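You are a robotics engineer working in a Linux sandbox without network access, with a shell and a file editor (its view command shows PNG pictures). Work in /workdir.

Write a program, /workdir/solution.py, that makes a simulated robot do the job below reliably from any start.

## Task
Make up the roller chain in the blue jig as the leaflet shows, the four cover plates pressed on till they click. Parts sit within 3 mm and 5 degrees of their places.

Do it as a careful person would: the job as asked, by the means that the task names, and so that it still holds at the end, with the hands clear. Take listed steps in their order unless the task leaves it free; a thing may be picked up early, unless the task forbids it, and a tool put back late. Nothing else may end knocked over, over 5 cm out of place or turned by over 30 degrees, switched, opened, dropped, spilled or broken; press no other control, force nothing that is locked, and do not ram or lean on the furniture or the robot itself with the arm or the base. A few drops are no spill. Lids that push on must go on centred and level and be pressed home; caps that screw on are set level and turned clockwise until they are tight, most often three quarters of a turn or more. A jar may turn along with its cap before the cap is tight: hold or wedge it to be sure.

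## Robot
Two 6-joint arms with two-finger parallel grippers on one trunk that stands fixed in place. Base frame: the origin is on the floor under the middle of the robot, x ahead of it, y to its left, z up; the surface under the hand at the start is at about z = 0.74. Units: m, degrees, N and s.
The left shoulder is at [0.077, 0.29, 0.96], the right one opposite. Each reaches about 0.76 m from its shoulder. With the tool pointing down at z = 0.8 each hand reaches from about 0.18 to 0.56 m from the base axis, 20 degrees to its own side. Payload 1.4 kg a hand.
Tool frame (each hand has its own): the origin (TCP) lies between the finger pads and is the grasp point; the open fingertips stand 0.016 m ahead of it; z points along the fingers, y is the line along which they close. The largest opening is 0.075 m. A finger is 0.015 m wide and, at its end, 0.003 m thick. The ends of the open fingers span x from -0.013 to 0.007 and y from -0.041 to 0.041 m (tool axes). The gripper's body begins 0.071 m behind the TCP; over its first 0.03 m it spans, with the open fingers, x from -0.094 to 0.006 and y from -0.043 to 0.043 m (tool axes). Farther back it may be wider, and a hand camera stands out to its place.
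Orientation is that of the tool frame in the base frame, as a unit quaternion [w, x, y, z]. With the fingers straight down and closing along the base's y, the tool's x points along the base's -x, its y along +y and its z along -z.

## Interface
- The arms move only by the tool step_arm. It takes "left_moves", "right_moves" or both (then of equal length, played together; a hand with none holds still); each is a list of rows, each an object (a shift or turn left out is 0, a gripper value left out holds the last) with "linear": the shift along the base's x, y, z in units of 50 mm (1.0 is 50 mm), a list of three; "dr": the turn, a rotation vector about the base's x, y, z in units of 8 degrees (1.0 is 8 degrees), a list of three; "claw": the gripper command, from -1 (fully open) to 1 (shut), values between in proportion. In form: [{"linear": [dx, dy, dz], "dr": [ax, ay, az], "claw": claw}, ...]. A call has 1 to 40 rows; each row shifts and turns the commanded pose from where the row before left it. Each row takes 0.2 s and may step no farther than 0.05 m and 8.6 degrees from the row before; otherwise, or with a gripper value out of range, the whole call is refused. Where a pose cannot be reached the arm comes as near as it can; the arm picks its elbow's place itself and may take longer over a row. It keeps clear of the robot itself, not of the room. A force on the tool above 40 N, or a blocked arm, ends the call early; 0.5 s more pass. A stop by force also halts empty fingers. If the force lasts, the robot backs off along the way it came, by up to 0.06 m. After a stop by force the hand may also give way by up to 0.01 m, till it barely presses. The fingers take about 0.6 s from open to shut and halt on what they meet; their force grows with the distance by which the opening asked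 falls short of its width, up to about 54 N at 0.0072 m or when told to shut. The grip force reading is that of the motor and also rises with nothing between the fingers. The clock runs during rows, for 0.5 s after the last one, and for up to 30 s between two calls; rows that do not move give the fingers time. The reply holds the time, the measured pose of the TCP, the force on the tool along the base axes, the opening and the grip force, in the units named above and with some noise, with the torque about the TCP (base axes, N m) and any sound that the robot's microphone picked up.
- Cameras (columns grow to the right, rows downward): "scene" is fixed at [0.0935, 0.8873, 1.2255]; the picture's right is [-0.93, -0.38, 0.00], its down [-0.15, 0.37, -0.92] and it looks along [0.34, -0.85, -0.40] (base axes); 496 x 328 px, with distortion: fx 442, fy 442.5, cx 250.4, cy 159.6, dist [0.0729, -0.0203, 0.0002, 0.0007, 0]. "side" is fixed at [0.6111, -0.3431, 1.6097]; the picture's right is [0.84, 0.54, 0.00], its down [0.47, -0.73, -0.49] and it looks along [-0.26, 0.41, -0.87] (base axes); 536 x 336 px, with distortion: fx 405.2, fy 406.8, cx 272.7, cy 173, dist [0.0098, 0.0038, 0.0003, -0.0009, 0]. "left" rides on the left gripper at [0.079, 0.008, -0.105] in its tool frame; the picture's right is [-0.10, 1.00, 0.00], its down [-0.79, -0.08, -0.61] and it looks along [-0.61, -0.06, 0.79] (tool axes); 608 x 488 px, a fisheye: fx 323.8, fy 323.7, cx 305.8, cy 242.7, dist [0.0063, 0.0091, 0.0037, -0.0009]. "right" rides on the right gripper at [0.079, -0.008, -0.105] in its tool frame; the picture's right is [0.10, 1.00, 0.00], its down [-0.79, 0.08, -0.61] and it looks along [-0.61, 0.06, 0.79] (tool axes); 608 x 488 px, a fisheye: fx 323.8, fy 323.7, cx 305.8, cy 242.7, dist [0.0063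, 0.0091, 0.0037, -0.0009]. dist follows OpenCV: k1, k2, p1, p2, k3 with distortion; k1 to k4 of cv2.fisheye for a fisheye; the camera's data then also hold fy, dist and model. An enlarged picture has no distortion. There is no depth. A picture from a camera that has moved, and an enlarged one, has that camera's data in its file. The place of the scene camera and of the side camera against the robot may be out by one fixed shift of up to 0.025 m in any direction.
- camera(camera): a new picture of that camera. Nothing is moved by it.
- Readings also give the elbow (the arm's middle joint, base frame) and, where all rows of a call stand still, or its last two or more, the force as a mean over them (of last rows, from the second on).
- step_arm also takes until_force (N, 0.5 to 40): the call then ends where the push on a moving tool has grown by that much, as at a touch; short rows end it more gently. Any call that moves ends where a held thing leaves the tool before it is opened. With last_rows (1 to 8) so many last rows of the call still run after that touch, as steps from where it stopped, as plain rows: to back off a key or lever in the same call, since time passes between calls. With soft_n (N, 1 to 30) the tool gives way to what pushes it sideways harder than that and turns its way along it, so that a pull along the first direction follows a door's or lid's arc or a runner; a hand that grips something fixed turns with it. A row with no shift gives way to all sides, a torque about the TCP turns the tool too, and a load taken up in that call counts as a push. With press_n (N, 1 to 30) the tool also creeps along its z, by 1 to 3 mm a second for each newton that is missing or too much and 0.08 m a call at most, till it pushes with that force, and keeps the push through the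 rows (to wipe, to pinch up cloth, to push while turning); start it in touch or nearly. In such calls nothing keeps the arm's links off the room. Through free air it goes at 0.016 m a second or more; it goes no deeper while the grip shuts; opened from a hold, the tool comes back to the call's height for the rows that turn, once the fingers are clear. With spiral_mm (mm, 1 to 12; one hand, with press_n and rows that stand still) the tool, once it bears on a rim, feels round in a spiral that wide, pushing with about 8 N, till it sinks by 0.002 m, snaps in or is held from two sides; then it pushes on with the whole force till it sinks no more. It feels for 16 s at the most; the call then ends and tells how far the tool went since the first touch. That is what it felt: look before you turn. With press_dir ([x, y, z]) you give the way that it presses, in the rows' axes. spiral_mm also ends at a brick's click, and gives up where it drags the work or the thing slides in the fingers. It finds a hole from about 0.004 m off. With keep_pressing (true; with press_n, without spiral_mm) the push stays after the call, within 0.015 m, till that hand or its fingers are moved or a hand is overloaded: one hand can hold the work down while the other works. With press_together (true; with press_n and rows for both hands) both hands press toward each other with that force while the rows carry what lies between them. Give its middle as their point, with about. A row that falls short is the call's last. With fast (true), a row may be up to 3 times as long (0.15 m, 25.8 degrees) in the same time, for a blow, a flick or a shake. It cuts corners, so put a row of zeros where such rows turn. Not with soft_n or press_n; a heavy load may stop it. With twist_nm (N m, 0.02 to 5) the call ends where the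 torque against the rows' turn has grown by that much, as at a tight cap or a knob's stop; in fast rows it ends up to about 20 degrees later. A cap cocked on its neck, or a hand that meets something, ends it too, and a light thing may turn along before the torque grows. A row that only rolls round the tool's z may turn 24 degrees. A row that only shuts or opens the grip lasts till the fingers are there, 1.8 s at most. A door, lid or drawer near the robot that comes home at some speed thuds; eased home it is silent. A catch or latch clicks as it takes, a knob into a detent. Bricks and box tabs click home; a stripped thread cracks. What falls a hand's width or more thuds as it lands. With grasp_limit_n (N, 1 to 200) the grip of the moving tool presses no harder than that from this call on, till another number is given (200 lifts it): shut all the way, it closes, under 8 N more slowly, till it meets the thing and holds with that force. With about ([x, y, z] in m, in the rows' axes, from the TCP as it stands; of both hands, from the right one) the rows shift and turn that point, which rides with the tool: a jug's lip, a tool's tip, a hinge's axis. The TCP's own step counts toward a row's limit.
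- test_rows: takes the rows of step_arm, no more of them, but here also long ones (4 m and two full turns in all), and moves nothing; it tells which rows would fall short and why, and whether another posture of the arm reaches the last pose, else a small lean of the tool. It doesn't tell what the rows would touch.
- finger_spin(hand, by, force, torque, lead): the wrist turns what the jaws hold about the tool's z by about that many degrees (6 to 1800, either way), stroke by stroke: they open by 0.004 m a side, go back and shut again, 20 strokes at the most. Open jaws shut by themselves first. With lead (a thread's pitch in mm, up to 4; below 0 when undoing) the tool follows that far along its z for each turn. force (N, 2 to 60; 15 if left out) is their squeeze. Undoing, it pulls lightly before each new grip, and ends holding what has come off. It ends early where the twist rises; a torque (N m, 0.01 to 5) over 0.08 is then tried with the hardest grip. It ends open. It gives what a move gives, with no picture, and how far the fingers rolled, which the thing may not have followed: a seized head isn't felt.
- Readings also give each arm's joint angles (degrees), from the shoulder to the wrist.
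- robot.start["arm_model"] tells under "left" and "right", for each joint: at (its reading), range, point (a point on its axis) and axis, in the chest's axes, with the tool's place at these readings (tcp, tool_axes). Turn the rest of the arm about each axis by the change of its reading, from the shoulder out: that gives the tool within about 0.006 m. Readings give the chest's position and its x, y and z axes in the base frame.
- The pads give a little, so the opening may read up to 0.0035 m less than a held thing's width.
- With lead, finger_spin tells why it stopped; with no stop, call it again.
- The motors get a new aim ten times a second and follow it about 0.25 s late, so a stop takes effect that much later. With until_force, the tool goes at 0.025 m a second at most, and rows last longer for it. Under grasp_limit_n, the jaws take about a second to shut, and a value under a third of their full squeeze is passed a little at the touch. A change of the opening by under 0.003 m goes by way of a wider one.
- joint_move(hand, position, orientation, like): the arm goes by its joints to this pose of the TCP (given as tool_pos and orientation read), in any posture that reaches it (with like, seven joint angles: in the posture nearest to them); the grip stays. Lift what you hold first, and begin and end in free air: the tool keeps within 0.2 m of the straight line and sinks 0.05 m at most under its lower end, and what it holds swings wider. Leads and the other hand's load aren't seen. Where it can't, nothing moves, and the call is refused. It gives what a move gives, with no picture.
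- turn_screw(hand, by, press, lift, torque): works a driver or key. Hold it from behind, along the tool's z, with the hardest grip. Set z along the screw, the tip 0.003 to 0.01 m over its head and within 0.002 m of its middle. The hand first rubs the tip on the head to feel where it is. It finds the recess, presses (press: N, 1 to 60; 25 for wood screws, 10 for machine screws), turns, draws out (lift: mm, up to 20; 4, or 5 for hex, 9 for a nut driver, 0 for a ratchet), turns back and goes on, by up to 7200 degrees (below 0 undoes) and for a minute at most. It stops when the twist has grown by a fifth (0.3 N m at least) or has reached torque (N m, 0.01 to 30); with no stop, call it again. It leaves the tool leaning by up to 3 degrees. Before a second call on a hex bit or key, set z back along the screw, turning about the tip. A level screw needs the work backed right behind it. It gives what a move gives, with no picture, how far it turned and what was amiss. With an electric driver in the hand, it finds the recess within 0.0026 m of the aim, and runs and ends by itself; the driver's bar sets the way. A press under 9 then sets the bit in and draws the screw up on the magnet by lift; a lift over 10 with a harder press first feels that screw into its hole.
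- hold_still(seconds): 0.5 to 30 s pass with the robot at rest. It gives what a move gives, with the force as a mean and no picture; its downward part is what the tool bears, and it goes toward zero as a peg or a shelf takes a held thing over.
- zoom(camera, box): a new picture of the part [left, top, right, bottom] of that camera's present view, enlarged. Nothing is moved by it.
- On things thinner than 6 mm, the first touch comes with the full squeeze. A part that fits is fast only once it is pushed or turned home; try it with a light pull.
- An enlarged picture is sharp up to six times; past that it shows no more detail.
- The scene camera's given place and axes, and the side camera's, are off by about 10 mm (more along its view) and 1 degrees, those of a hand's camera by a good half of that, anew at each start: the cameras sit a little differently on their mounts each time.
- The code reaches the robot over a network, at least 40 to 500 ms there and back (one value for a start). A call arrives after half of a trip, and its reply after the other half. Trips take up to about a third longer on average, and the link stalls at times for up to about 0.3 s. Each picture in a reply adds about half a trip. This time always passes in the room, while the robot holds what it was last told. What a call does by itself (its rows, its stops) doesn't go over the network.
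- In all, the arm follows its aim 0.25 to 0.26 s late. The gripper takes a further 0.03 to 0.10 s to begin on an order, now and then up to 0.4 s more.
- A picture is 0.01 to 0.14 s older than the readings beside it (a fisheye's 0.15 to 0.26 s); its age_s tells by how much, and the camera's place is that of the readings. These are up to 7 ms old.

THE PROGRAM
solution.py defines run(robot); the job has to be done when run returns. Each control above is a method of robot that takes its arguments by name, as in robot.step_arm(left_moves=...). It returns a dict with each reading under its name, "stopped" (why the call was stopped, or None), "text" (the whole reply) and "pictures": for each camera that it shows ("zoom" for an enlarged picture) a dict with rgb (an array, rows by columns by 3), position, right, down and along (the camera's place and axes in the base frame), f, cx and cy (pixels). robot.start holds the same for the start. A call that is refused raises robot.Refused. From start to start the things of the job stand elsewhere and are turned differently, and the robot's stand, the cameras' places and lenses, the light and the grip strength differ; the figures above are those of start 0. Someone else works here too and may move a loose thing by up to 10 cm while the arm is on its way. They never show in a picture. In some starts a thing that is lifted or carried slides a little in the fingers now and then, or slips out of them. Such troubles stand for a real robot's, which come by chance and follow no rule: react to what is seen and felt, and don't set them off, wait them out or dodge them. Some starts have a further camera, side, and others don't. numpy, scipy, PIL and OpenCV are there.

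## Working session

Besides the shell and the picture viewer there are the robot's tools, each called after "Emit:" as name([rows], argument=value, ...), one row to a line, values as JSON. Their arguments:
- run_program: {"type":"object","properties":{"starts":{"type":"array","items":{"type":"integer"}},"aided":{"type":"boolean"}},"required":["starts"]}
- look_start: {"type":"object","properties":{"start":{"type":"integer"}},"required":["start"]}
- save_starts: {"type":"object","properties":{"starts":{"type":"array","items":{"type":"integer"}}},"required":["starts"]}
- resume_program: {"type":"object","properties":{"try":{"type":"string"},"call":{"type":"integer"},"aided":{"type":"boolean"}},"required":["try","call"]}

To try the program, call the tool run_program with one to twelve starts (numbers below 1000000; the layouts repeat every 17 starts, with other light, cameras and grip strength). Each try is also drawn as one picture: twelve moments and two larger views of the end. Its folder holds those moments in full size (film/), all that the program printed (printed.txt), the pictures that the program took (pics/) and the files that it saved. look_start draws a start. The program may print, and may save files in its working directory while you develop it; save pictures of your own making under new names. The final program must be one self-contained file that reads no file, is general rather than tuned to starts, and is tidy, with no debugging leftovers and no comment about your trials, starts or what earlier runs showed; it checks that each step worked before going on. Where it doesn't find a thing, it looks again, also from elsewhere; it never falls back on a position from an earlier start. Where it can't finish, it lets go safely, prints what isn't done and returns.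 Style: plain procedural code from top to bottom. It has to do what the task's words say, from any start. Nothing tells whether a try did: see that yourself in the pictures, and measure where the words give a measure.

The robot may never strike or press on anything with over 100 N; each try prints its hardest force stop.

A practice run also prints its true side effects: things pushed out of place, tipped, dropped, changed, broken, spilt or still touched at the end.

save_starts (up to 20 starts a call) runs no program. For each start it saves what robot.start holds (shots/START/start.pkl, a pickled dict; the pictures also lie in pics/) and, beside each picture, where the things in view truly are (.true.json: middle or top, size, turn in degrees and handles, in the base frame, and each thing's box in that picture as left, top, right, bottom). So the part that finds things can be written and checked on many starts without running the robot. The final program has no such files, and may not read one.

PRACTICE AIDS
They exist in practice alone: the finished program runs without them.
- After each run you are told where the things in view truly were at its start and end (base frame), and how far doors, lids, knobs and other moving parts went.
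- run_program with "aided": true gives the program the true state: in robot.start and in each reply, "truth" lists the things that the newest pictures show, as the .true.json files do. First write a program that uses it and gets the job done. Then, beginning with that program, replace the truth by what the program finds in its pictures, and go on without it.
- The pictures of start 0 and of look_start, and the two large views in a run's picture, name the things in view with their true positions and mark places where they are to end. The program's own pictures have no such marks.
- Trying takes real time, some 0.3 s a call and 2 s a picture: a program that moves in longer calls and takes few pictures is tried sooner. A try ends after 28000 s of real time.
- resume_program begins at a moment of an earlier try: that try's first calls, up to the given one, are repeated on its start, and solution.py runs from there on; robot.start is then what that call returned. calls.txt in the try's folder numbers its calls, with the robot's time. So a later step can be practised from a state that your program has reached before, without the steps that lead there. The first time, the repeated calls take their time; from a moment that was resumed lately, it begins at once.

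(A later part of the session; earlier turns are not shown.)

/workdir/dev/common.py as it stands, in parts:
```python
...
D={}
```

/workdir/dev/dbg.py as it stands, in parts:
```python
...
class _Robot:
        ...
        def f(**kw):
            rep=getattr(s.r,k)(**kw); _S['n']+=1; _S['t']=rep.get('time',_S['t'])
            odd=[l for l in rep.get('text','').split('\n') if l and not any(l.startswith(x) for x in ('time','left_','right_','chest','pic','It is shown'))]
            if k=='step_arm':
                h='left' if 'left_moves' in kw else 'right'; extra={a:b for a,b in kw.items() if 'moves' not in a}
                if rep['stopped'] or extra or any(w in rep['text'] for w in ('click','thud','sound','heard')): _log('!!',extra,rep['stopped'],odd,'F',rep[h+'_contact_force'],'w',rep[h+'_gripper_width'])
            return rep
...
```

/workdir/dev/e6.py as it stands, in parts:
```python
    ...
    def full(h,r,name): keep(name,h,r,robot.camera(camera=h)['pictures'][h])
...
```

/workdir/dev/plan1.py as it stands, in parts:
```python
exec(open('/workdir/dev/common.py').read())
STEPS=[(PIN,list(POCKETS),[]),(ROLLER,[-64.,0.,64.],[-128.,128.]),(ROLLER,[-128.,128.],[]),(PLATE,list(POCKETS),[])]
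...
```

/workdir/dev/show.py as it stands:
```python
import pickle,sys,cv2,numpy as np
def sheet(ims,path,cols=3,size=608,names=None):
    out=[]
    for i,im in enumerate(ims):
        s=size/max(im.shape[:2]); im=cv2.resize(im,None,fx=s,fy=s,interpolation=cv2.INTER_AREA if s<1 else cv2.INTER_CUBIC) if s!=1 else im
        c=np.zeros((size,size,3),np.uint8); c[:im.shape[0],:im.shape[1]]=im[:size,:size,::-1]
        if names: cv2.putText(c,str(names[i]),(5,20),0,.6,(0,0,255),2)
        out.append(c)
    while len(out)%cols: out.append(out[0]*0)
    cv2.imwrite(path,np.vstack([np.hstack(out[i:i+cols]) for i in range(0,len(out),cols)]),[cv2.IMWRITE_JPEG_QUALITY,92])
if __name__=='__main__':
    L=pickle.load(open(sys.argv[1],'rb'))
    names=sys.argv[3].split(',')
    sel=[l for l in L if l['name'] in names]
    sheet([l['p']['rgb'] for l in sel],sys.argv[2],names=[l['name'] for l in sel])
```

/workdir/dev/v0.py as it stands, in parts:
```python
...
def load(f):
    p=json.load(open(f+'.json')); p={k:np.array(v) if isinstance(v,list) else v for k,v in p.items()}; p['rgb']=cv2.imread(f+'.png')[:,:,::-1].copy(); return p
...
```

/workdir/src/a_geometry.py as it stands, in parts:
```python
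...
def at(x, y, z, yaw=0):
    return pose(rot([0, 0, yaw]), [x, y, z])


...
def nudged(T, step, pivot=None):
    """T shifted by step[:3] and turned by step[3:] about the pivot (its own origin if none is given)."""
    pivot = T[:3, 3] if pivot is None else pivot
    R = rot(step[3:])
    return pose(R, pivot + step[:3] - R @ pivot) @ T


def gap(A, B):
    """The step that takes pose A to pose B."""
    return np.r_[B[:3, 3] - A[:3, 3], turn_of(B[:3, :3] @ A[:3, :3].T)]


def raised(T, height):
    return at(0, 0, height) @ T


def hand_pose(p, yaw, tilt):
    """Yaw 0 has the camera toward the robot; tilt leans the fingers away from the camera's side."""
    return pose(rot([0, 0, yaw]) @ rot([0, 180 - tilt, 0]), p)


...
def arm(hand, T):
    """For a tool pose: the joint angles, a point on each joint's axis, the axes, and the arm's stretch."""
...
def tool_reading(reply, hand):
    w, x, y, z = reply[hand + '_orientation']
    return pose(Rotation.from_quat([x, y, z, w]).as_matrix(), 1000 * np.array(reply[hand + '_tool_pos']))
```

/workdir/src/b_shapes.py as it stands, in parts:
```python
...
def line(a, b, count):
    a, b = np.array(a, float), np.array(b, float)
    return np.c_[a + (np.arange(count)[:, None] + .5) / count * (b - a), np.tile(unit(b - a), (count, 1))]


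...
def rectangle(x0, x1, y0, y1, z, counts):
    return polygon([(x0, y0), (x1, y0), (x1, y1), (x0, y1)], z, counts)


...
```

```bash
cd /workdir; cut -c1-250 runs/010_start14/log.txt; ls runs/010_start14 | head -50 | tr '\n' ' '
```

```text
   0    0.0  survey 
   3    4.2    <sight_jig (-0.0 -0.0 0.0|-0.0 -0.0 -0.0) 0.78 0.99 0.78 0.78
   3    4.2    <update_map p(-147,-115,1) p(54,163,1) p(-78,297,2) r(73,37,0) r(-90,-21,0)
   5    8.8    <sight_jig (0.9 0.1 -0.2|0.0 -0.0 0.1) 0.99 0.75 0.75
   5    8.8    <update_map p(-147,-115,1) p(56,165,0) p(-78,297,2) r(74,39,0) r(-90,-21,0)
   7   11.8    <sight_jig (0.6 0.2 -0.3|0.0 0.0 0.1) 0.99 0.79 0.79
   7   11.8    <update_map p(-147,-115,1) p(56,165,0) p(-77,299,3) p(-160,232,0) r(74,39,0) r(-90,-21,0)
  15   21.4  take left pin link (-77.4 299.2 3.9|0.2 0.2 -13.1) tilt 10 width 42
  17   24.0    <sight_jig (-0.8 -0.9 0.5|-0.1 0.0 -0.1) 0.97 0.78 0.78
  17   24.0    <update_map p(-147,-115,1) p(56,165,0) p(-77,298,2) p(-161,232,1) r(74,39,0) r(-90,-22,1)
  19   27.8    <steer True miss [-0.7  0.5  1.0  0.1  0.2  0.0]
  20   27.8    <refit True (-77.2 298.3 2.7|-0.0 0.8 -13.8) 0.78 0.78
  22   30.3    <steer True miss [ 0.0  0.0  0.8  0.1 -0.2  0.0]
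  23   30.3    <refit True (-77.3 299.3 2.4|-0.0 1.0 -13.7) 0.81 0.81
  24   32.1  <take True width 40.9
  24   32.1  put_in pin link 96.0
  26   35.4    <refit True (-1.9 94.8 26.6|-0.1 0.2 -0.3) 0.81 0.81
  26   35.4    <sight_jig (-0.7 0.7 0.4|-0.0 0.0 0.0) 0.91 0.80 0.47
  26   35.4    <sight_held in jig (2.0 92.2 27.6|-0.5 -0.1 -0.5) hold [ 5.1 -0.0 37.9]
  28   37.9    <steer True miss [ 0.4  0.1 -0.0  0.1 -0.0 -0.1]
  29   37.9    <refit True (-0.8 96.4 15.5|-0.1 -0.0 0.2) 0.85 0.85
  29   37.9    <sight_jig (0.0 0.7 0.4|-0.0 0.0 0.1) 0.99 0.83 0.83
  29   37.9    <sight_held in jig (-1.1 95.3 14.8|-0.1 -0.1 0.1) hold [ 5.1 -0.0 37.9]
  35   44.2    <steer False miss [ 0.6 -0.1 -1.4  0.1  0.2 -0.1]
  36   44.2    <refit True (0.4 96.6 15.0|-0.3 -0.3 0.1) 0.84 0.84
  36   44.2    <sight_jig (0.6 1.0 0.3|-0.1 0.0 0.2) 0.98 0.83 0.83
  36   44.2    <sight_held in jig (-1.0 95.3 14.4|-0.1 -0.3 -0.1) hold [  5.1   0.0  37.9]
  42   50.6    <steer False miss [-0.8 -0.2 -1.0 -0.1 -0.1 -0.0]
  43   50.6    <refit True (1.6 97.0 14.6|-0.0 -0.1 0.2) 0.84 0.84
  43   50.6    <sight_jig (0.4 0.9 0.1|-0.0 -0.0 0.1) 0.99 0.82 0.82
  43   50.6    <sight_held in jig (0.6 96.0 14.1|0.1 -0.1 0.1) hold [ 5.1 -0.0 37.9]
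  49   57.0    <steer False miss [ 1.1  0.2  2.2 -0.1 -0.0  0.2]
  50   57.0    <refit True (-0.2 97.7 10.0|0.2 0.1 0.1) 0.82 0.82
  50   57.0    <sight_jig (-0.1 0.6 -0.4|-0.0 -0.0 0.1) 0.99 0.81 0.81
  50   57.0    <sight_held in jig (-0.4 96.0 11.4|0.2 0.1 -0.2) hold [ 5.0 -0.0 37.9]
  56   63.4    <steer False miss [ 1.2 -0.2  3.4 -0.0 -0.1  0.1]
  58   65.4    <steer True miss [-0.3  0.0 -1.4  0.1 -0.0 -0.0]
  59   65.4    <refit True (0.4 96.5 6.2|-0.2 -0.0 -0.0) 0.75 0.75
  59   65.4    <sight_jig (-0.2 0.2 -0.1|-0.1 0.0 0.0) 0.99 0.82 0.82
  59   65.4    <sight_held in jig (0.1 96.2 6.3|-0.1 0.1 -0.0) hold [  5.2   0.0  37.9]
  61   68.1    check_seated pin link (0.0 96.0 6.1|0.0 0.0 -0.0)
  62   68.1      <sight_jig (-0.1 0.4 0.3|-0.0 -0.0 0.0) 0.99 0.82 0.82
  62   68.1      <refit True (0.7 96.1 6.2|-0.1 0.4 -0.1) 0.81 0.81
  62   68.1    <check_seated True
  62   68.1  <put_in True
  62   68.1  take left pin link (-161.5 232.6 1.2|0.1 0.3 110.6) tilt 20 width 42
  64   72.2    <sight_jig (-0.3 -0.9 -0.2|-0.0 0.1 -0.0) 0.95 0.81 0.81
  64   72.2    <update_map p(-147,-115,1) p(55,163,0) p*(0,96,6) p(-159,231,0) r(74,39,0) r(-89,-22,0)
  69   79.1    <steer True miss [-0.6  0.6 -0.7  0.2  0.5 -0.1]
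  70   79.1    <refit True (-159.7 230.6 0.5|0.4 0.7 110.2) 0.85 0.85
  75   84.8    <steer True miss [ 0.7 -0.1  0.4 -0.1 -0.2  0.1]
  76   84.8    <refit True (-159.2 231.3 0.2|0.4 0.7 110.4) 0.78 0.78
  77   86.7  <take True width 40.8
  77   86.7  put_in pin link 32.0
  79   90.5    <refit True (-2.3 33.8 27.7|0.3 -0.1 179.9) 0.86 0.86
  79   90.5    <sight_jig (-0.8 -0.1 0.4|0.0 0.1 -0.1) 0.98 0.81 0.80
  79   90.5    <sight_held in jig (-1.7 34.2 26.8|0.2 -0.2 179.9) hold [12.5 -0.0 37.1]
  85   97.0    <steer False miss [-2.0  0.8 -1.6  0.2  0.6  0.1]
  86   97.0    <refit True (2.1 30.9 17.5|-0.1 -0.7 179.8) 0.89 0.89
  86   97.0    <sight_jig (-0.1 0.2 0.6|-0.0 0.0 -0.0) 0.98 0.81 0.81
  86   97.0    <sight_held in jig (1.8 30.8 16.3|-0.1 -0.8 179.9) hold [ 12.6   0.0  37.0]
  92  103.4    <steer True miss [-0.3  0.0  0.6 -0.1 -0.2 -0.1]
  93  103.4    <refit True (0.8 31.9 13.2|0.1 0.1 -179.9) 0.87 0.87
  93  103.4    <sight_jig (0.3 0.7 0.5|-0.0 0.1 0.1) 0.98 0.81 0.81
  93  103.4    <sight_held in jig (-0.3 31.4 12.5|0.1 0.1 -179.9) hold [ 12.5   0.0  36.9]
  94  104.8    <steer True miss [ 0.3 -0.1 -1.8 -0.0  0.0 -0.1]
  95  104.8    <refit True (0.8 32.9 7.5|0.1 -0.0 -179.8) 0.78 0.78
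  95  104.8    <sight_jig (0.2 0.7 0.4|-0.1 0.1 0.1) 0.98 0.80 0.80
  95  104.8    <sight_held in jig (-0.1 32.0 6.9|0.1 -0.1 -179.9) hold [12.5 -0.0 37.0]
  97  107.7    check_seated pin link (0.0 32.0 6.1|0.0 0.0 180.0)
  98  107.7      <sight_jig (0.4 0.9 0.5|-0.0 -0.0 0.1) 0.98 0.81 0.81
  98  107.7      <refit True (0.7 31.8 6.3|-0.0 0.3 179.8) 0.75 0.75
  98  107.7    <check_seated True
  98  107.7  <put_in True
  99  112.1  take right pin link (-147.5 -115.1 1.1|0.0 -0.0 83.0) tilt 5 width 42
 107  119.2    <steer False miss [-266.6  275.1 -130.6    2.1   -5.6   82.4]
 108  119.2    <refit False (-147.5 -115.1 1.1|0.0 -0.0 83.0) 0.07 0.07
 108  119.2  <take False width 63.9
 108  119.2  take right pin link (-147.5 -115.1 1.1|0.0 -0.0 83.0) tilt 5 width 42
 116  125.6    <steer False miss [-266.5  275.0 -130.5    2.1   -5.6   82.4]
 117  125.6    <refit False (-147.5 -115.1 1.1|0.0 -0.0 83.0) 0.07 0.07
 117  125.6  <take False width 63.9
calls.txt film film.png log.txt o0003.jpg o0005.jpg o0007.jpg o0017.jpg o0020.jpg o0023.jpg o0026.jpg o0029.jpg o0036.jpg o0043.jpg o0050.jpg o0059.jpg o0062.jpg o0064.jpg o0070.jpg o0076.jpg o0079.jpg o0086.jpg o0093.jpg o0095.jpg o0098.jpg o0108.jpg o0117.jpg pics printed.txt solution.py state0014.pkl state0062.pkl state0098.pkl state0108.pkl 
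```

```bash
cd /workdir; tail -n +13 runs/010_start16/log.txt | cut -c1-250
```

```text
  14   26.4    <update_map c(-52,-245,14) c(6,-235,13) c(62,-225,14) c(118,-215,15) p(64,63,1) p(84,349,1) p(-153,200,-1) p(74,-95,0) r(-124,-156,1) r(63,149,0) r(-101,-4,2) r(-63,189,1) r(-46,82,1)
  15   30.5  take left pin link (-153.8 200.5 -1.4|-0.2 -0.0 -159.6) tilt 10 width 42
  17   33.2    <sight_jig (-0.1 -0.2 -0.4|0.1 0.0 -0.1) 0.90 0.73 0.72
  17   33.2    <update_map c(-52,-245,14) c(6,-235,13) c(62,-225,14) c(118,-215,15) p(64,63,1) p(84,349,1) p(74,-95,0) p(-87,254,0) r(-124,-156,1) r(63,149,0) r(-102,-7,1) r(-63,189,1) r(-45,81,0)
  17   33.2  <take False width 64.0
  17   33.2  take left pin link (84.3 349.2 1.4|0.1 0.0 139.5) tilt 20 width 42
  19   39.0    <sight_jig (-1.0 -0.3 1.2|-0.1 0.1 -0.0) 0.96 0.76 0.76
  19   39.0    <update_map c(-52,-245,14) c(6,-235,13) c(62,-225,14) c(118,-215,15) p(65,56,0) p(84,348,1) p(74,-95,0) p(-87,254,0) r(-124,-156,1) r(62,148,1) r(-102,-7,1) r(-63,190,0) r(-45,81,0)
  20   42.1    <steer True miss [-0.6 -1.1 -0.2 -0.5 -0.1 -0.2]
  21   42.1    <refit True (85.5 348.4 1.7|0.1 -0.1 139.3) 0.69 0.69
  27   49.5    <steer True miss [ 0.0 -0.2  0.6 -0.1  0.1 -0.0]
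  28   49.5    <refit True (85.6 348.2 1.9|0.2 -0.1 139.3) 0.74 0.74
  29   51.6  <take True width 41.1
  29   51.6  put_in pin link 32.0
  31   56.0    <refit True (0.6 31.6 27.7|0.4 0.3 179.7) 0.82 0.82
  31   56.0    <sight_jig (-0.3 0.8 0.7|-0.1 0.1 0.1) 0.97 0.78 0.78
  31   56.0    <sight_held in jig (0.3 29.2 26.0|0.4 -0.2 179.5) hold [  8.9   0.1  37.0]
  34   59.9    <steer True miss [-0.0 -0.5  0.8 -0.1 -0.0 -0.1]
  35   59.9    <refit True (-0.2 33.0 15.5|-0.0 -0.1 -179.9) 0.84 0.84
  35   59.9    <sight_jig (-0.1 0.1 0.7|-0.1 0.0 0.0) 0.97 0.77 0.77
  35   59.9    <sight_held in jig (-0.4 33.3 13.8|0.0 -0.2 -180.0) hold [  8.9   0.1  36.8]
  41   67.2    <steer False miss [-0.5  0.3  0.6  0.0 -0.1 -0.2]
  42   67.2    <refit True (0.8 31.6 13.2|0.1 0.3 -179.6) 0.83 0.83
  42   67.2    <sight_jig (-0.3 0.0 0.4|-0.1 0.0 0.0) 0.96 0.76 0.76
  42   67.2    <sight_held in jig (0.8 31.8 12.4|0.2 0.1 -179.5) hold [  9.0   0.1  36.7]
  46   72.1    <steer True miss [ 0.0 -0.3 -0.5  0.1  0.4  0.3]
  47   72.1    <refit True (0.2 31.8 14.3|-0.1 -0.2 179.7) 0.83 0.83
  47   72.1    <sight_jig (-0.2 -0.3 0.4|-0.0 0.0 -0.0) 0.96 0.78 0.78
  47   72.1    <sight_held in jig (0.3 32.7 13.3|-0.1 -0.4 179.7) hold [  8.9   0.1  36.8]
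  50   76.0    <steer False miss [-2.3  1.4 -3.5 -0.0  0.5  0.1]
  51   76.0    <refit True (3.1 29.7 9.4|-0.0 -0.6 180.0) 0.84 0.84
  51   76.0    <sight_jig (-0.7 -0.4 -0.1|-0.0 0.1 -0.1) 0.94 0.79 0.79
  51   76.0    <sight_held in jig (3.3 30.8 9.2|0.0 -0.6 179.9) hold [  8.9   0.2  36.8]
  53   79.3    check_seated pin link (0.0 32.0 6.1|0.0 0.0 180.0)
  54   79.3      <sight_jig (-0.8 -1.0 0.2|-0.0 0.0 -0.1) 0.96 0.77 0.76
  54   79.3      <refit True (3.0 32.0 7.8|0.1 -7.4 -179.4) 0.70 0.43
  54   79.3    <check_seated False
  54   79.3  <put_in False
```

```bash
cd /workdir; ls runs/010_start14/pics | head -30 | tr '\n' ' '; head -20 runs/010_start14/calls.txt | cut -c1-200; cat > dev/v.py <<'E'
import sys,cv2,glob
sys.path.insert(0,'/workdir/dev')
from show import sheet
d=sys.argv[1]; size=int(sys.argv[2]); cols=int(sys.argv[3]); fs=[]
for a in sys.argv[4:]:
    fs+= [f'/workdir/runs/{d}/o{int(a[1:]):04d}.jpg'] if a[0]=='o' else sorted(glob.glob(f'/workdir/runs/{d}/pics/{int(a):03d}_*.png')) if a.isdigit() else sorted(glob.glob(f'/workdir/runs/{d}/{a}'))
sheet([cv2.imread(f)[...,::-1] for f in fs],'/workdir/dev/a.jpg',cols=cols,size=size,names=[f.split('/')[-1] for f in fs])
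E
python3 dev/v.py 010_start14 500 3 10 12 14 o23 o50 o59
```

```text
000_left.json 000_left.png 000_right.json 000_right.png 000_scene.json 000_scene.png 000_side.json 000_side.png 003_left.json 003_left.png 006_left.json 006_left.png 008_left.json 008_left.png 012_right.json 012_right.png 014_right.json 014_right.png 016_right.json 016_right.png 020_left.json 020_left.png 024_zoom.json 024_zoom.png 027_zoom.json 027_zoom.png 031_zoom.json 031_zoom.png 035_zoom.json 035_zoom.png 1 2.6 s step_arm
2 4.2 s step_arm
3 4.3 s camera
4 8.8 s step_arm
5 8.9 s camera
6 11.8 s step_arm
7 11.9 s camera
8 15.4 s step_arm
9 16.6 s step_arm
10 16.7 s camera
11 18.1 s step_arm
12 18.2 s camera
13 19.1 s step_arm
14 19.2 s camera
15 21.4 s step_arm
16 24.0 s step_arm
17 24.1 s camera
18 26.8 s step_arm
19 27.8 s step_arm
20 27.9 s zoom
```

View /workdir/dev/a.jpg

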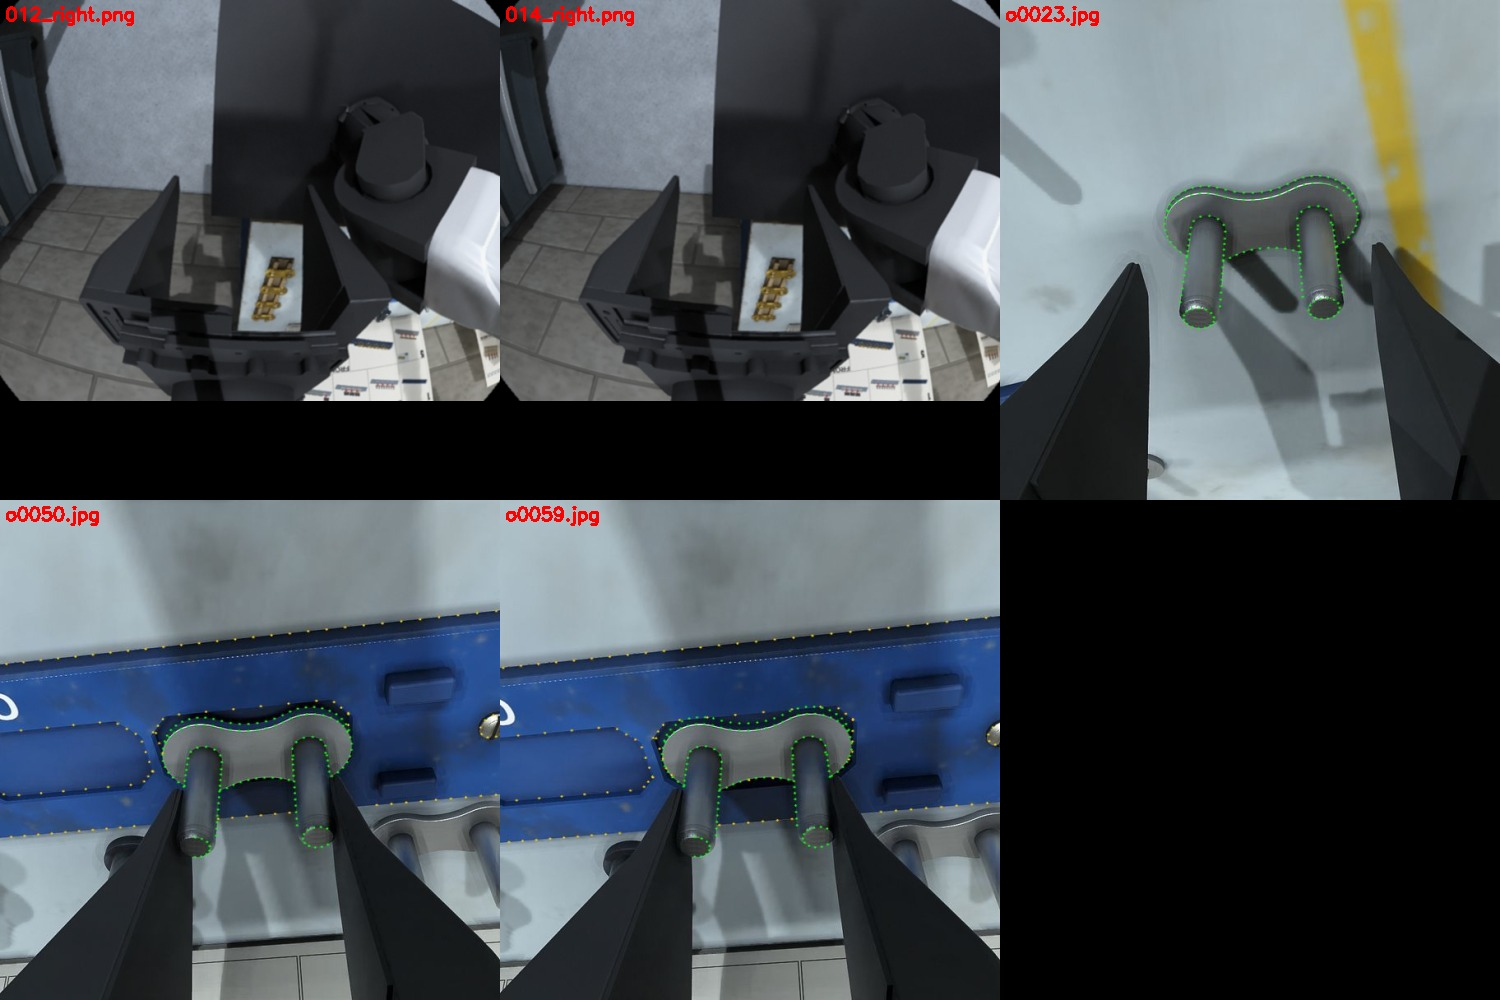

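```bash
cd /workdir; cat > dev/e7.py <<'E'
import pickle
def run(robot):
    S=robot.start; h='left'; LOG=[]; cmd=[tool_reading(S,h)]
    def to(T,name,n=1,rest=1):
        g=gap(cmd[0],T); n=max(n,int(max(norm(g[:3])/35,norm(g[3:])/7))+1)
        r=robot.step_arm(left_moves=[{'linear':(g[:3]/n/50).tolist(),'dr':(g[3:]/n/8).tolist()}]*n+[{'linear':[0,0,0]}]*rest); cmd[0]=T
        LOG.append((name,T,tool_reading(r,h),r['left_joint angles'],r['time'],r['left_contact_force'])); return r
    T0=hand_pose([500,100,860],0,20); r=to(T0,'go',rest=3); print(r['text']); print(repr(r['left_tool_pos']),repr(r['left_orientation']))
    _,P,A,_=arm(h,T0)
    for i in range(6): to(T0,'still')
    for j in range(6):
        d=[.1,.1,.12,.2,.25,.4][j]; a=0
        for s in [1]*12+[-1]*22+[1]*10:
            a+=s*d; to(nudged(T0,np.r_[0,0,0,a*A[j]],P[j]),'j%d'%j)
    pickle.dump(LOG,open('log.pkl','wb'))
E
cat src/a_geometry.py dev/e7.py > solution.py
```

```text
(no output)
```

Emit:
run_program(starts=[14,16])

```text
start 14: the program ran to its end; ended at 279 s after 271 calls; force stops 0; side effects: none; picture: runs/011_start14/film.png
truly, at the start (base frame, m): pin link middle [0.41, 0.256, 0.76], turned -104.0 degrees; pin link middle [0.326, 0.192, 0.76], turned -160.0 degrees; pin link middle [0.339, -0.153, 0.76], turned 171.0 degrees; pin link middle [0.542, 0.122, 0.76], turned -85.0 degrees; roller link middle [0.396, -0.06, 0.754], turned -89.0 degrees; roller link middle [0.563, -0.191, 0.754], turned 98.0 degrees; roller link middle [0.559, -0.002, 0.754], turned 175.0 degrees; roller link middle [0.549, -0.087, 0.754], turned -44.0 degrees; roller link middle [0.423, -0.214, 0.754], turned -105.0 degrees; cover plate middle [0.38, -0.316, 0.757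], turned -91.0 degrees; cover plate middle [0.438, -0.319, 0.757], turned -96.0 degrees; cover plate middle [0.495, -0.322, 0.757], turned -92.0 degrees; cover plate middle [0.553, -0.325, 0.757], turned -90.0 degrees; small thread die middle [0.39, 0.36, 0.745], turned -102.0 degrees; largest thread die middle [0.485, 0.355, 0.749], turned -80.0 degrees; cover plate rest middle [0.467, -0.321, 0.747], turned -3.0 degrees
truly, at the end (base frame, m): pin link middle [0.41, 0.256, 0.76], turned -104.0 degrees; pin link middle [0.326, 0.192, 0.76], turned -160.0 degrees; pin link middle [0.339, -0.153, 0.76], turned 171.0 degrees; pin link middle [0.542, 0.122, 0.76], turned -85.0 degrees; roller link middle [0.396, -0.06, 0.754], turned -89.0 degrees; roller link middle [0.563, -0.191, 0.754], turned 98.0 degrees; roller link middle [0.559, -0.002, 0.754], turned 175.0 degrees; roller link middle [0.549, -0.087, 0.754], turned -44.0 degrees; roller link middle [0.423, -0.214, 0.754], turned -105.0 degrees; cover plate middle [0.38, -0.316, 0.757], turned -91.0 degrees; cover plate middle [0.438, -0.319, 0.757], turned -96.0 degrees; cover plate middle [0.495, -0.322, 0.757], turned -92.0 degrees; cover plate middle [0.553, -0.325, 0.757], turned -90.0 degrees; leaflet middle [0.674, -0.04, 0.887], turned -90.0 degrees; largest thread die middle [0.485, 0.355, 0.749], turned -80.0 degrees; small thread die middle [0.39, 0.36, 0.745], turned -102.0 degrees
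time: 2.6
left_tool_pos: [0.4977, 0.1, 0.8623]
left_orientation: [0.173, -0.001, 0.985, -0.001]
left_contact_force: [-2.7, 2.0, -0.3]
left_mean force: [-4.66, 1.95, -0.64]
left_wrist_torque: [0.0, 0.02, 0.01]
left_gripper_width: 0.075
left_grasp_force: 0.0
left_joint angles: [25.3, 42.2, 0.0, 73.3, 46.3, 98.3, 24.0]
left_elbow: [0.2412, 0.2139, 1.1551]
right_tool_pos: [0.2445, -0.4831, 1.0027]
right_orientation: [0.001, 0.0, 1.0, -0.007]
right_contact_force: [0.4, 0.3, 0.1]
right_mean force: [-0.18, 0.27, 0.14]
right_wrist_torque: [0.03, 0.0, -0.01]
right_gripper_width: 0.0753
right_grasp_force: 0.1
right_joint angles: [-38.4, 4.2, 0.0, 95.1, 80.2, 90.5, -38.3]
right_elbow: [0.0888, -0.3248, 1.2227]
left joints allow a turn about the tool's z of: [140.0, -90.0]
chest position: [-0.0001, -0.0001, 0.96]
chest axes: [[1.0, 0.0, 0.0], [0.0, 1.0, 0.0], [0.0, 0.0, 1.0]]
[0.4977, 0.1, 0.8623] [0.173, -0.001, 0.985, -0.001]

start 16: the program ran to its end; ended at 308 s after 271 calls; force stops 0; side effects: none; picture: runs/011_start16/film.png
truly, at the start (base frame, m): pin link middle [0.334, 0.211, 0.76], turned 110.0 degrees; pin link middle [0.55, 0.072, 0.76], turned -132.0 degrees; pin link middle [0.571, 0.355, 0.76], turned -131.0 degrees; pin link middle [0.56, -0.084, 0.76], turned -43.0 degrees; roller link middle [0.44, 0.091, 0.754], turned -94.0 degrees; roller link middle [0.548, 0.158, 0.754], turned 99.0 degrees; roller link middle [0.423, 0.198, 0.754], turned -52.0 degrees; roller link middle [0.384, 0.003, 0.754], turned 136.0 degrees; roller link middle [0.362, -0.146, 0.754], turned -81.0 degrees; cover plate middle [0.433, -0.234, 0.757], turned -78.0 degrees; cover plate middle [0.49, -0.224, 0.757], turned -83.0 degrees; cover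 plate middle [0.548, -0.214, 0.757], turned -79.0 degrees; cover plate middle [0.605, -0.204, 0.757], turned -77.0 degrees; cover plate rest middle [0.519, -0.219, 0.747], turned 10.0 degrees; small thread die middle [0.39, 0.41, 0.745], turned -102.0 degrees; leaflet middle [0.677, 0.055, 0.887], turned -89.0 degrees
truly, at the end (base frame, m): pin link middle [0.334, 0.211, 0.76], turned 110.0 degrees; pin link middle [0.55, 0.072, 0.76], turned -132.0 degrees; pin link middle [0.571, 0.355, 0.76], turned -131.0 degrees; pin link middle [0.56, -0.084, 0.76], turned -43.0 degrees; roller link middle [0.44, 0.091, 0.754], turned -94.0 degrees; roller link middle [0.548, 0.158, 0.754], turned 99.0 degrees; roller link middle [0.423, 0.198, 0.754], turned -52.0 degrees; roller link middle [0.384, 0.003, 0.754], turned 136.0 degrees; roller link middle [0.362, -0.146, 0.754], turned -81.0 degrees; cover plate middle [0.433, -0.234, 0.757], turned -78.0 degrees; cover plate middle [0.49, -0.224, 0.757], turned -83.0 degrees; cover plate middle [0.548, -0.214, 0.757], turned -79.0 degrees; cover plate middle [0.605, -0.204, 0.757], turned -77.0 degrees; leaflet middle [0.677, 0.055, 0.887], turned -89.0 degrees; largest thread die middle [0.485, 0.405, 0.749], turned -80.0 degrees; cover plate rest middle [0.519, -0.219, 0.747], turned 10.0 degrees
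time: 2.7
left_tool_pos: [0.5006, 0.0981, 0.8625]
left_orientation: [0.174, -0.002, 0.985, -0.001]
left_contact_force: [-3.4, 1.2, -0.2]
left_mean force: [-4.18, 1.59, -0.07]
left_wrist_torque: [0.0, 0.02, 0.03]
left_gripper_width: 0.0751
left_grasp_force: 0.2
left_joint angles: [25.4, 42.8, 0.0, 72.4, 46.5, 98.4, 24.1]
left_elbow: [0.2405, 0.215, 1.155]
right_tool_pos: [0.296, -0.1493, 1.0224]
right_orientation: [-0.009, -0.001, 1.0, -0.003]
right_contact_force: [-0.3, 0.3, 0.4]
right_mean force: [0.37, 0.28, 0.43]
right_wrist_torque: [0.03, -0.02, 0.0]
right_gripper_width: 0.0748
right_grasp_force: 0.1
right_joint angles: [28.2, 11.7, 0.0, 82.1, 87.1, 89.8, 28.0]
right_elbow: [0.1254, -0.263, 1.2188]
left joints allow a turn about the tool's z of: [140.0, -90.0]
chest position: [0.0001, 0.0001, 0.9601]
chest axes: [[1.0, 0.0, 0.0], [0.0, 1.0, 0.0], [0.0, 0.0, 1.0]]
[0.5006, 0.0981, 0.8625] [0.174, -0.002, 0.985, -0.001]
```

```bash
cd /workdir; cat > dev/t.py <<'E'
exec(open('/workdir/dev/common.py').read())
def plot(im,x0,y0,w,h,series,cols,title,lim):
    cv2.rectangle(im,(x0,y0),(x0+w,y0+h),(200,200,200),1); cv2.line(im,(x0,y0+h//2),(x0+w,y0+h//2),(220,220,220),1)
    for s,c in zip(series,cols):
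        pts=np.c_[x0+np.arange(len(s))*w/len(s),y0+h/2-np.array(s)/lim*h/2].astype(np.int32); cv2.polylines(im,[pts],False,c,1,cv2.LINE_AA)
    cv2.putText(im,title,(x0+3,y0+14),0,.45,(0,0,0),1)
im=np.full((6*190,1500,3),255,np.uint8)
for c,run in enumerate(('14','16')):
    L=pickle.load(open(f'/workdir/runs/011_start{run}/log.pkl','rb'))
    C=np.array([arm('left',l[1])[0] for l in L]); Q=np.array([arm('left',l[2])[0] for l in L]); q0=C[0]
    for j in range(6): plot(im,c*750,j*190,745,185,[C[:,j]-q0[j],Q[:,j]-q0[j]],[(0,0,255),(255,0,0)],'run %s joint %d'%(run,j),[1.4,1.4,1.7,2.8,3.5,5.5][j])
cv2.imwrite('/workdir/dev/a.jpg',im)
E
python3 dev/t.py; python3 -c "
import pickle
for k in (14,16): 
    S=pickle.load(open(f'/workdir/shots/{k}/start.pkl','rb')); print(S['left_tool_pos'],S['right_tool_pos'])"
```

```text
[0.3091, 0.1304, 0.9802] [0.2443, -0.4831, 1.0027]
[0.3069, 0.1289, 0.9838] [0.2959, -0.1493, 1.0224]
```

View /workdir/dev/a.jpg

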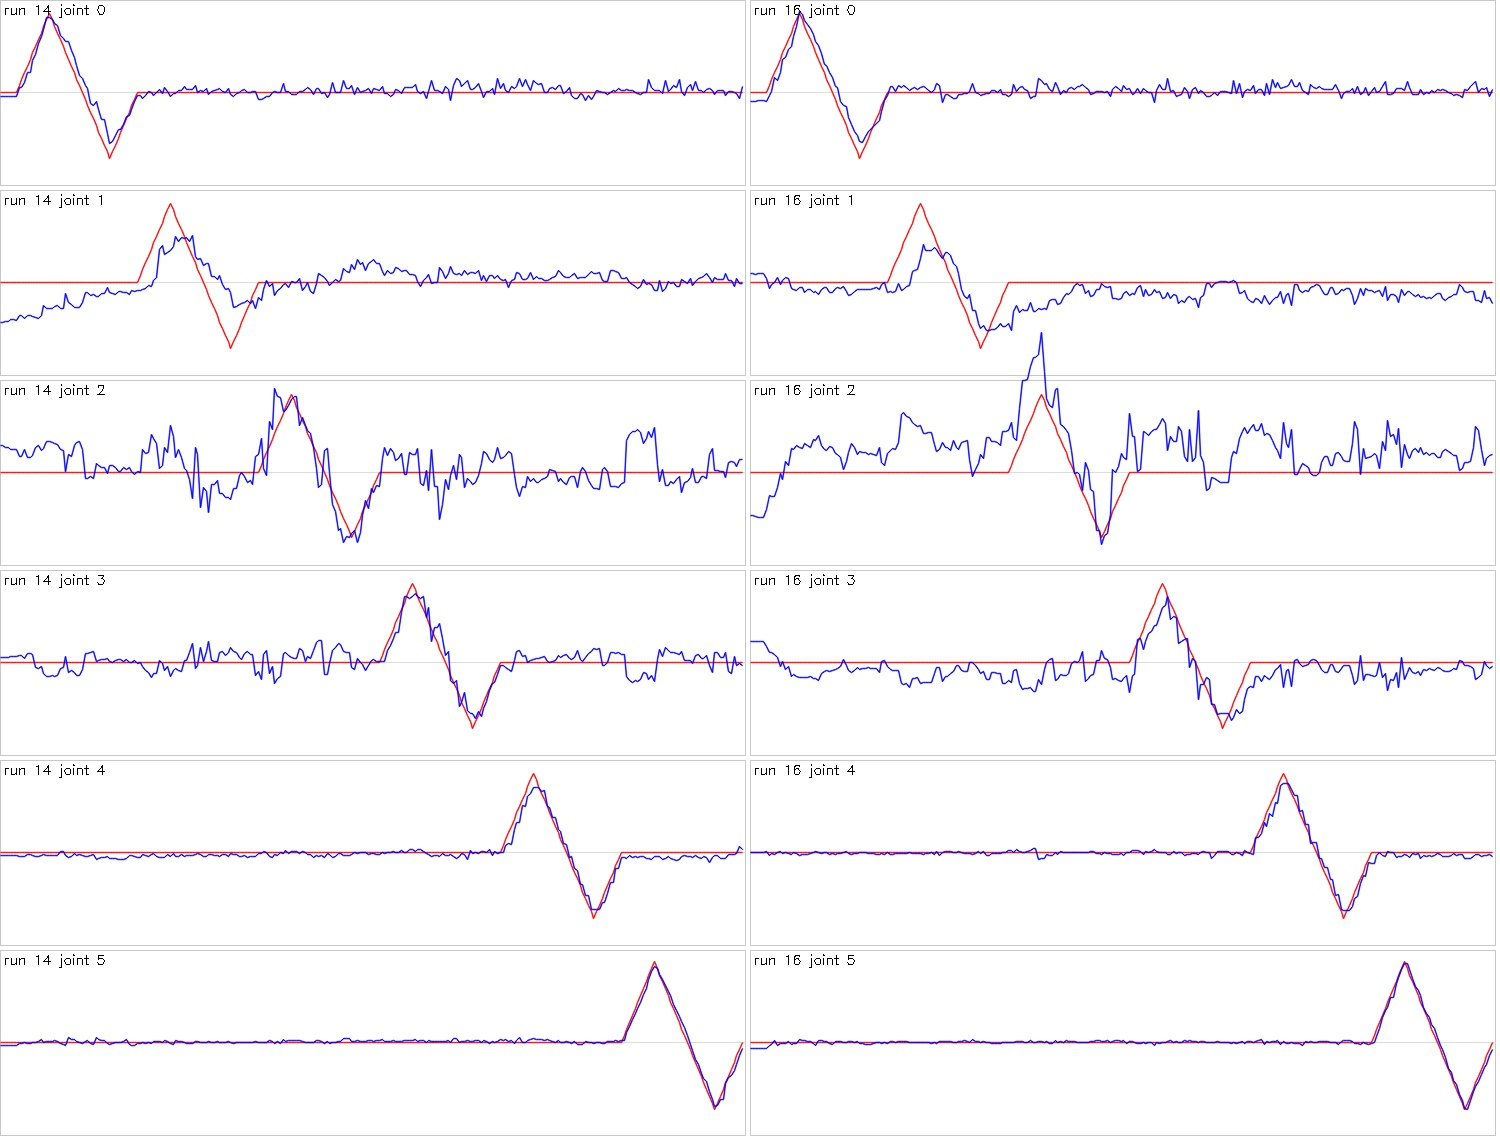

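```bash
cd /workdir; cat > dev/t.py <<'E'
exec(open('/workdir/dev/common.py').read())
for run in ('14','16'):
    L=pickle.load(open(f'/workdir/runs/011_start{run}/log.pkl','rb'))
    E=np.array([gap(l[1],l[2]) for l in L[183:]])
    E0=E-E.mean(0); print(run,'mean',E.mean(0),'std',E.std(0),'ac1',(E0[1:]*E0[:-1]).mean(0)/E0.var(0)); print(np.corrcoef(E[:,:3].T).ravel())
    print(E[20:44,:3].T)
E
python3 dev/t.py
cat > dev/e8.py <<'E'
import pickle
def run(robot):
    S=robot.start; h='left'; LOG=[]; cmd=[tool_reading(S,h)]
    Z={'linear':[0,0,0]}
    def call(name,rows,**k):
        r=robot.step_arm(left_moves=rows,**k); LOG.append((name,tool_reading(r,h),r['time'],r['stopped'],r['text'] if k else '')); return r
    def to(T,name,n=1,rest=1,**k):
        g=gap(cmd[0],T); n=max(n,int(max(norm(g[:3])/35,norm(g[3:])/7))+1); cmd[0]=T
        return call(name,[{'linear':(g[:3]/n/50).tolist(),'dr':(g[3:]/n/8).tolist()}]*n+[Z]*rest,**k)
    T0=hand_pose([500,100,860],0,20); to(T0,'go',rest=3)
    for name,d,kw in (('tiny',.01,{}),('tiny_norest',.01,dict(rest=0)),('tiny_rest5',.01,dict(rest=5)),('tiny_n10',.1,dict(n=10)),('tiny_until',.01,dict(until_force=20)),('tiny_soft',.01,dict(soft_n=20)),('tiny_fast',.01,dict(fast=True))):
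        for i in range(20): to(raised(T0,d*(i%2)),name,**kw)
    for name,kw in (('d1',{}),('d10',dict(n=10)),('duntil',dict(until_force=20))):
        for i in range(12):
            to(raised(T0,8),name+'up'); to(T0,name,**kw)
    for i in range(8):
        r=call('press',[Z]*1,press_n=1.,press_dir=[0,0,-1]); cmd[0]=tool_reading(r,h); to(T0,'back')
    pickle.dump(LOG,open('log.pkl','wb'))
E
cat src/a_geometry.py dev/e8.py > solution.py
```

```text
14 mean [-0.46  0.19 -0.58 -0.04  0.17 -0.02] std [ 0.66  0.61  1.14  0.21  0.12  0.22] ac1 [ 0.73  0.41  0.82  0.73  0.53  0.71]
[ 1.00  0.31  0.71  0.31  1.00  0.06  0.71  0.06  1.00]
[[ 0.30  0.50 -0.00  0.40  0.10  0.01 -0.49 -0.18 -0.57 -0.37 -1.06 -0.25 -0.74 -0.22 -0.24 -0.55 -0.16 -0.57 -0.57 -0.38 -0.59 -0.19 -0.40 -0.30]
 [ 1.41  1.67  0.14  1.00  0.76  0.53 -0.01  0.15  0.12  0.78 -0.16  0.90 -0.34  0.72  0.66 -0.10 -0.46 -1.12 -0.88 -0.15 -0.61 -0.07 -0.44 -0.20]
 [-0.70 -0.66  0.07  0.30 -0.27 -0.55 -0.73  0.69 -0.79 -1.08 -0.77 -0.37 -0.37  0.03  0.03  0.03 -0.47 -0.48 -0.29 -0.41 -0.43 -0.25 -0.07  0.30]]
16 mean [-0.42  0.32 -0.26 -0.10 -0.03  0.02] std [ 0.61  0.68  0.72  0.21  0.12  0.22] ac1 [ 0.80  0.68  0.67  0.63  0.41  0.75]
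[ 1.00  0.38  0.62  0.38  1.00 -0.02  0.62 -0.02  1.00]
[[ 0.20  0.20  0.40  0.70  0.80  0.71  0.41  0.72  0.13  0.43  0.34  0.35 -0.74 -0.12 -0.24 -0.55 -0.86 -1.67 -1.37 -0.78  0.21  0.11  0.00 -0.10]
 [ 0.61  0.67  0.94  1.40  0.66  1.23  0.89  1.55  1.02  1.68  1.34  1.40 -0.14  1.02  0.56 -0.10  0.04 -0.12  0.12 -0.45 -0.51 -0.77 -0.94 -1.10]
 [ 0.70  0.64  0.77  0.50  0.43  0.05  0.17  0.19  0.01  0.02 -0.07 -0.27 -0.47 -0.07 -0.17 -0.17 -0.77 -1.58 -1.59  0.79 -0.23 -0.35 -0.17 -0.30]]
```

Emit:
run_program(starts=[16])

```text
start 16: the program ran to its end; ended at 330 s after 229 calls; force stops 0; side effects: none; picture: runs/012_start16/film.png
truly, at the start (base frame, m): pin link middle [0.334, 0.211, 0.76], turned 110.0 degrees; pin link middle [0.55, 0.072, 0.76], turned -132.0 degrees; pin link middle [0.571, 0.355, 0.76], turned -131.0 degrees; pin link middle [0.56, -0.084, 0.76], turned -43.0 degrees; roller link middle [0.44, 0.091, 0.754], turned -94.0 degrees; roller link middle [0.548, 0.158, 0.754], turned 99.0 degrees; roller link middle [0.423, 0.198, 0.754], turned -52.0 degrees; roller link middle [0.384, 0.003, 0.754], turned 136.0 degrees; roller link middle [0.362, -0.146, 0.754], turned -81.0 degrees; cover plate middle [0.433, -0.234, 0.757], turned -78.0 degrees; cover plate middle [0.49, -0.224, 0.757], turned -83.0 degrees; cover plate middle [0.548, -0.214, 0.757], turned -79.0 degrees; cover plate middle [0.605, -0.204, 0.757], turned -77.0 degrees; cover plate rest middle [0.519, -0.219, 0.747], turned 10.0 degrees; small thread die middle [0.39, 0.41, 0.745], turned -102.0 degrees; leaflet middle [0.677, 0.055, 0.887], turned -89.0 degrees
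truly, at the end (base frame, m): pin link middle [0.334, 0.211, 0.76], turned 110.0 degrees; pin link middle [0.55, 0.072, 0.76], turned -132.0 degrees; pin link middle [0.571, 0.355, 0.76], turned -131.0 degrees; pin link middle [0.56, -0.084, 0.76], turned -43.0 degrees; roller link middle [0.44, 0.091, 0.754], turned -94.0 degrees; roller link middle [0.548, 0.158, 0.754], turned 99.0 degrees; roller link middle [0.423, 0.198, 0.754], turned -52.0 degrees; roller link middle [0.384, 0.003, 0.754], turned 136.0 degrees; roller link middle [0.362, -0.146, 0.754], turned -81.0 degrees; cover plate middle [0.433, -0.234, 0.757], turned -78.0 degrees; cover plate middle [0.49, -0.224, 0.757], turned -83.0 degrees; cover plate middle [0.548, -0.214, 0.757], turned -79.0 degrees; cover plate middle [0.605, -0.204, 0.757], turned -77.0 degrees; leaflet middle [0.677, 0.055, 0.887], turned -89.0 degrees; largest thread die middle [0.485, 0.405, 0.749], turned -80.0 degrees; cover plate rest middle [0.519, -0.219, 0.747], turned 10.0 degrees
```

```bash
cd /workdir; cat > dev/t.py <<'E'
exec(open('/workdir/dev/common.py').read())
L=pickle.load(open(f'/workdir/runs/012_start16/log.pkl','rb')); T0=hand_pose([500,100,860],0,20)
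for name in dict.fromkeys(l[0] for l in L):
    I=[i for i,l in enumerate(L) if l[0]==name and i]
    if not I: continue
    E=np.array([gap(T0,L[i][1]) for i in I]); D=np.array([gap(L[i-1][1],L[i][1]) for i in I])
    print('%-12s'%name,'dt %.2f'%np.mean([L[i][2]-L[i-1][2] for i in I]),'mean',E.mean(0)[:3],'std',E.std(0),'step',D.mean(0)[:3],D.std(0)[:3])
for l in L[-16:]: print(l[0],gap(T0,l[1]),l[2],l[3])
print(L[-2][4][:300])
E
python3 dev/t.py
```

```text
tiny         dt 1.14 mean [ 0.89 -1.75  2.61] std [ 0.16  0.10  0.05  0.00  0.05  0.00] step [ 0.02  0.02  0.01] [ 0.07  0.07  0.05]
tiny_norest  dt 0.93 mean [ 1.01 -1.31  2.80] std [ 0.08  0.03  0.00  0.00  0.00  0.00] step [ 0.01  0.01  0.00] [ 0.03  0.02  0.00]
tiny_rest5   dt 1.93 mean [ 1.30 -1.17  2.67] std [ 0.08  0.06  0.08  0.00  0.00  0.00] step [ 0.02  0.01 -0.01] [ 0.04  0.03  0.04]
tiny_n10     dt 2.93 mean [ 1.48 -1.16  2.40] std [ 0.04  0.05  0.10  0.00  0.00  0.00] step [ 0.00  0.00 -0.02] [ 0.02  0.03  0.04]
tiny_until   dt 1.13 mean [ 1.50 -1.10  2.15] std [ 0.00  0.00  0.05  0.00  0.03  0.00] step [ 0.00  0.00 -0.00] [ 0.00  0.00  0.02]
tiny_soft    dt 1.14 mean [ 1.50 -1.04  2.03] std [ 0.00  0.05  0.04  0.01  0.00  0.04] step [ 0.00  0.00 -0.01] [ 0.00  0.02  0.02]
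tiny_fast    dt 1.12 mean [ 1.68 -1.09  1.82] std [ 0.06  0.03  0.06  0.00  0.00  0.00] step [ 0.01 -0.00 -0.01] [ 0.04  0.02  0.04]
d1up         dt 1.13 mean [-0.38 -0.38  4.93] std [ 0.47  0.52  0.69  0.05  0.12  0.05] step [-2.27  0.93  2.15] [ 0.85  0.60  1.13]
d1           dt 1.12 mean [ 1.85 -1.33  2.82] std [ 0.57  0.38  0.79  0.04  0.09  0.03] step [ 2.23 -0.95 -2.12] [ 0.70  0.57  1.09]
d10up        dt 1.12 mean [-0.39 -0.27  4.86] std [ 0.66  0.35  0.79  0.07  0.13  0.07] step [-1.78  0.58  2.18] [ 0.77  0.63  1.07]
d10          dt 2.93 mean [ 1.37 -0.79  2.72] std [ 0.79  0.50  1.02  0.07  0.12  0.05] step [ 1.76 -0.52 -2.13] [ 0.91  0.70  1.21]
duntilup     dt 1.13 mean [-0.11 -0.10  5.68] std [ 0.92  0.37  0.95  0.08  0.17  0.05] step [-1.70  0.80  2.34] [ 0.78  0.38  0.87]
duntil       dt 1.23 mean [ 1.60 -0.90  3.34] std [ 0.68  0.39  0.85  0.06  0.12  0.04] step [ 1.71 -0.80 -2.34] [ 0.94  0.62  1.30]
press        dt 0.95 mean [ 0.12  0.21 -1.06] std [ 0.96  0.80  1.83  0.13  0.18  0.16] step [ 0.06  0.26 -0.45] [ 0.43  0.27  0.78]
back         dt 1.11 mean [-0.06 -0.04 -1.08] std [ 0.89  0.77  1.45  0.14  0.19  0.16] step [-0.19 -0.25 -0.01] [ 1.28  1.19  2.13]
press [ 1.30 -0.60  2.40 -0.13 -0.17  0.09] 313.9 None
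back [ 0.20 -0.20 -0.90  0.00 -0.04  0.00] 315.1 None
press [-0.40  0.00 -2.80  0.00  0.08  0.00] 316.0 None
back [-1.10 -0.10 -2.00  0.00  0.08  0.00] 317.1 None
press [-1.20  0.40 -2.80  0.00  0.19  0.00] 318.0 None
back [ 0.30  0.10  0.50 -0.02 -0.04  0.11] 319.1 None
press [ 0.40  0.40  0.40 -0.02  0.08  0.11] 320.1 None
back [ 1.60 -1.20  1.30  0.00 -0.39  0.00] 321.2 None
press [ 1.40 -0.70  0.00  0.00 -0.28  0.00] 322.1 None
back [-1.30  1.40 -3.20  0.32  0.30  0.17] 323.2 None
press [-1.30  1.30 -3.10  0.32  0.30  0.17] 324.1 None
back [-0.70  0.80 -2.80  0.27  0.08 -0.19] 325.2 None
press [ 0.30  1.50 -2.10  0.15 -0.04 -0.21] 326.3 None
back [ 0.50 -0.60 -0.50 -0.05 -0.15 -0.36] 327.4 None
press [ 0.50 -0.60 -0.50 -0.05 -0.15 -0.36] 328.4 None
back [ 0.00 -0.50 -1.00 -0.11 -0.15 -0.02] 329.5 None
time: 328.4
left_tool_pos: [0.5005, 0.0994, 0.8595]
left_orientation: [0.175, 0.003, 0.985, -0.001]
left_contact_force: [-0.6, 0.7, -1.0]
left_wrist_torque: [0.04, -0.05, -0.03]
left_gripper_width: 0.0751
left_grasp_force: 0.1
left_joint angles: [25.3, 42.8, 0.0, 72.9, 45.9, 98.3, 23.7]
left_elbow: 
```

```bash
cd /workdir; python3 - <<'E'
s=open('dev/e8.py').read()
i=s.index("    for name,d,kw in"); j=s.index("    pickle.dump")
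s=s[:i]+'''    for d in (.03,.06,.11,.2,.3,.45,.6,1.):
        for i in range(12): to(at(0,d*(i%2),0)@T0,'y%.2f'%d)
    for d in (.02,.05,.1,.2):
        for i in range(12): to(nudged(T0,np.r_[0,0,0,0,0,d*(i%2)]),'r%.2f'%d)
    for d in (.04,.09,.2):
        for i in range(8): to(at(0,40*d*(1-i%2),0)@T0,'slow%.2f_%d'%(d,i%2),n=40,rest=0)
'''+s[j:]
open('dev/e8.py','w').write(s)
E
cat src/a_geometry.py dev/e8.py > solution.py
```

```text
(no output)
```

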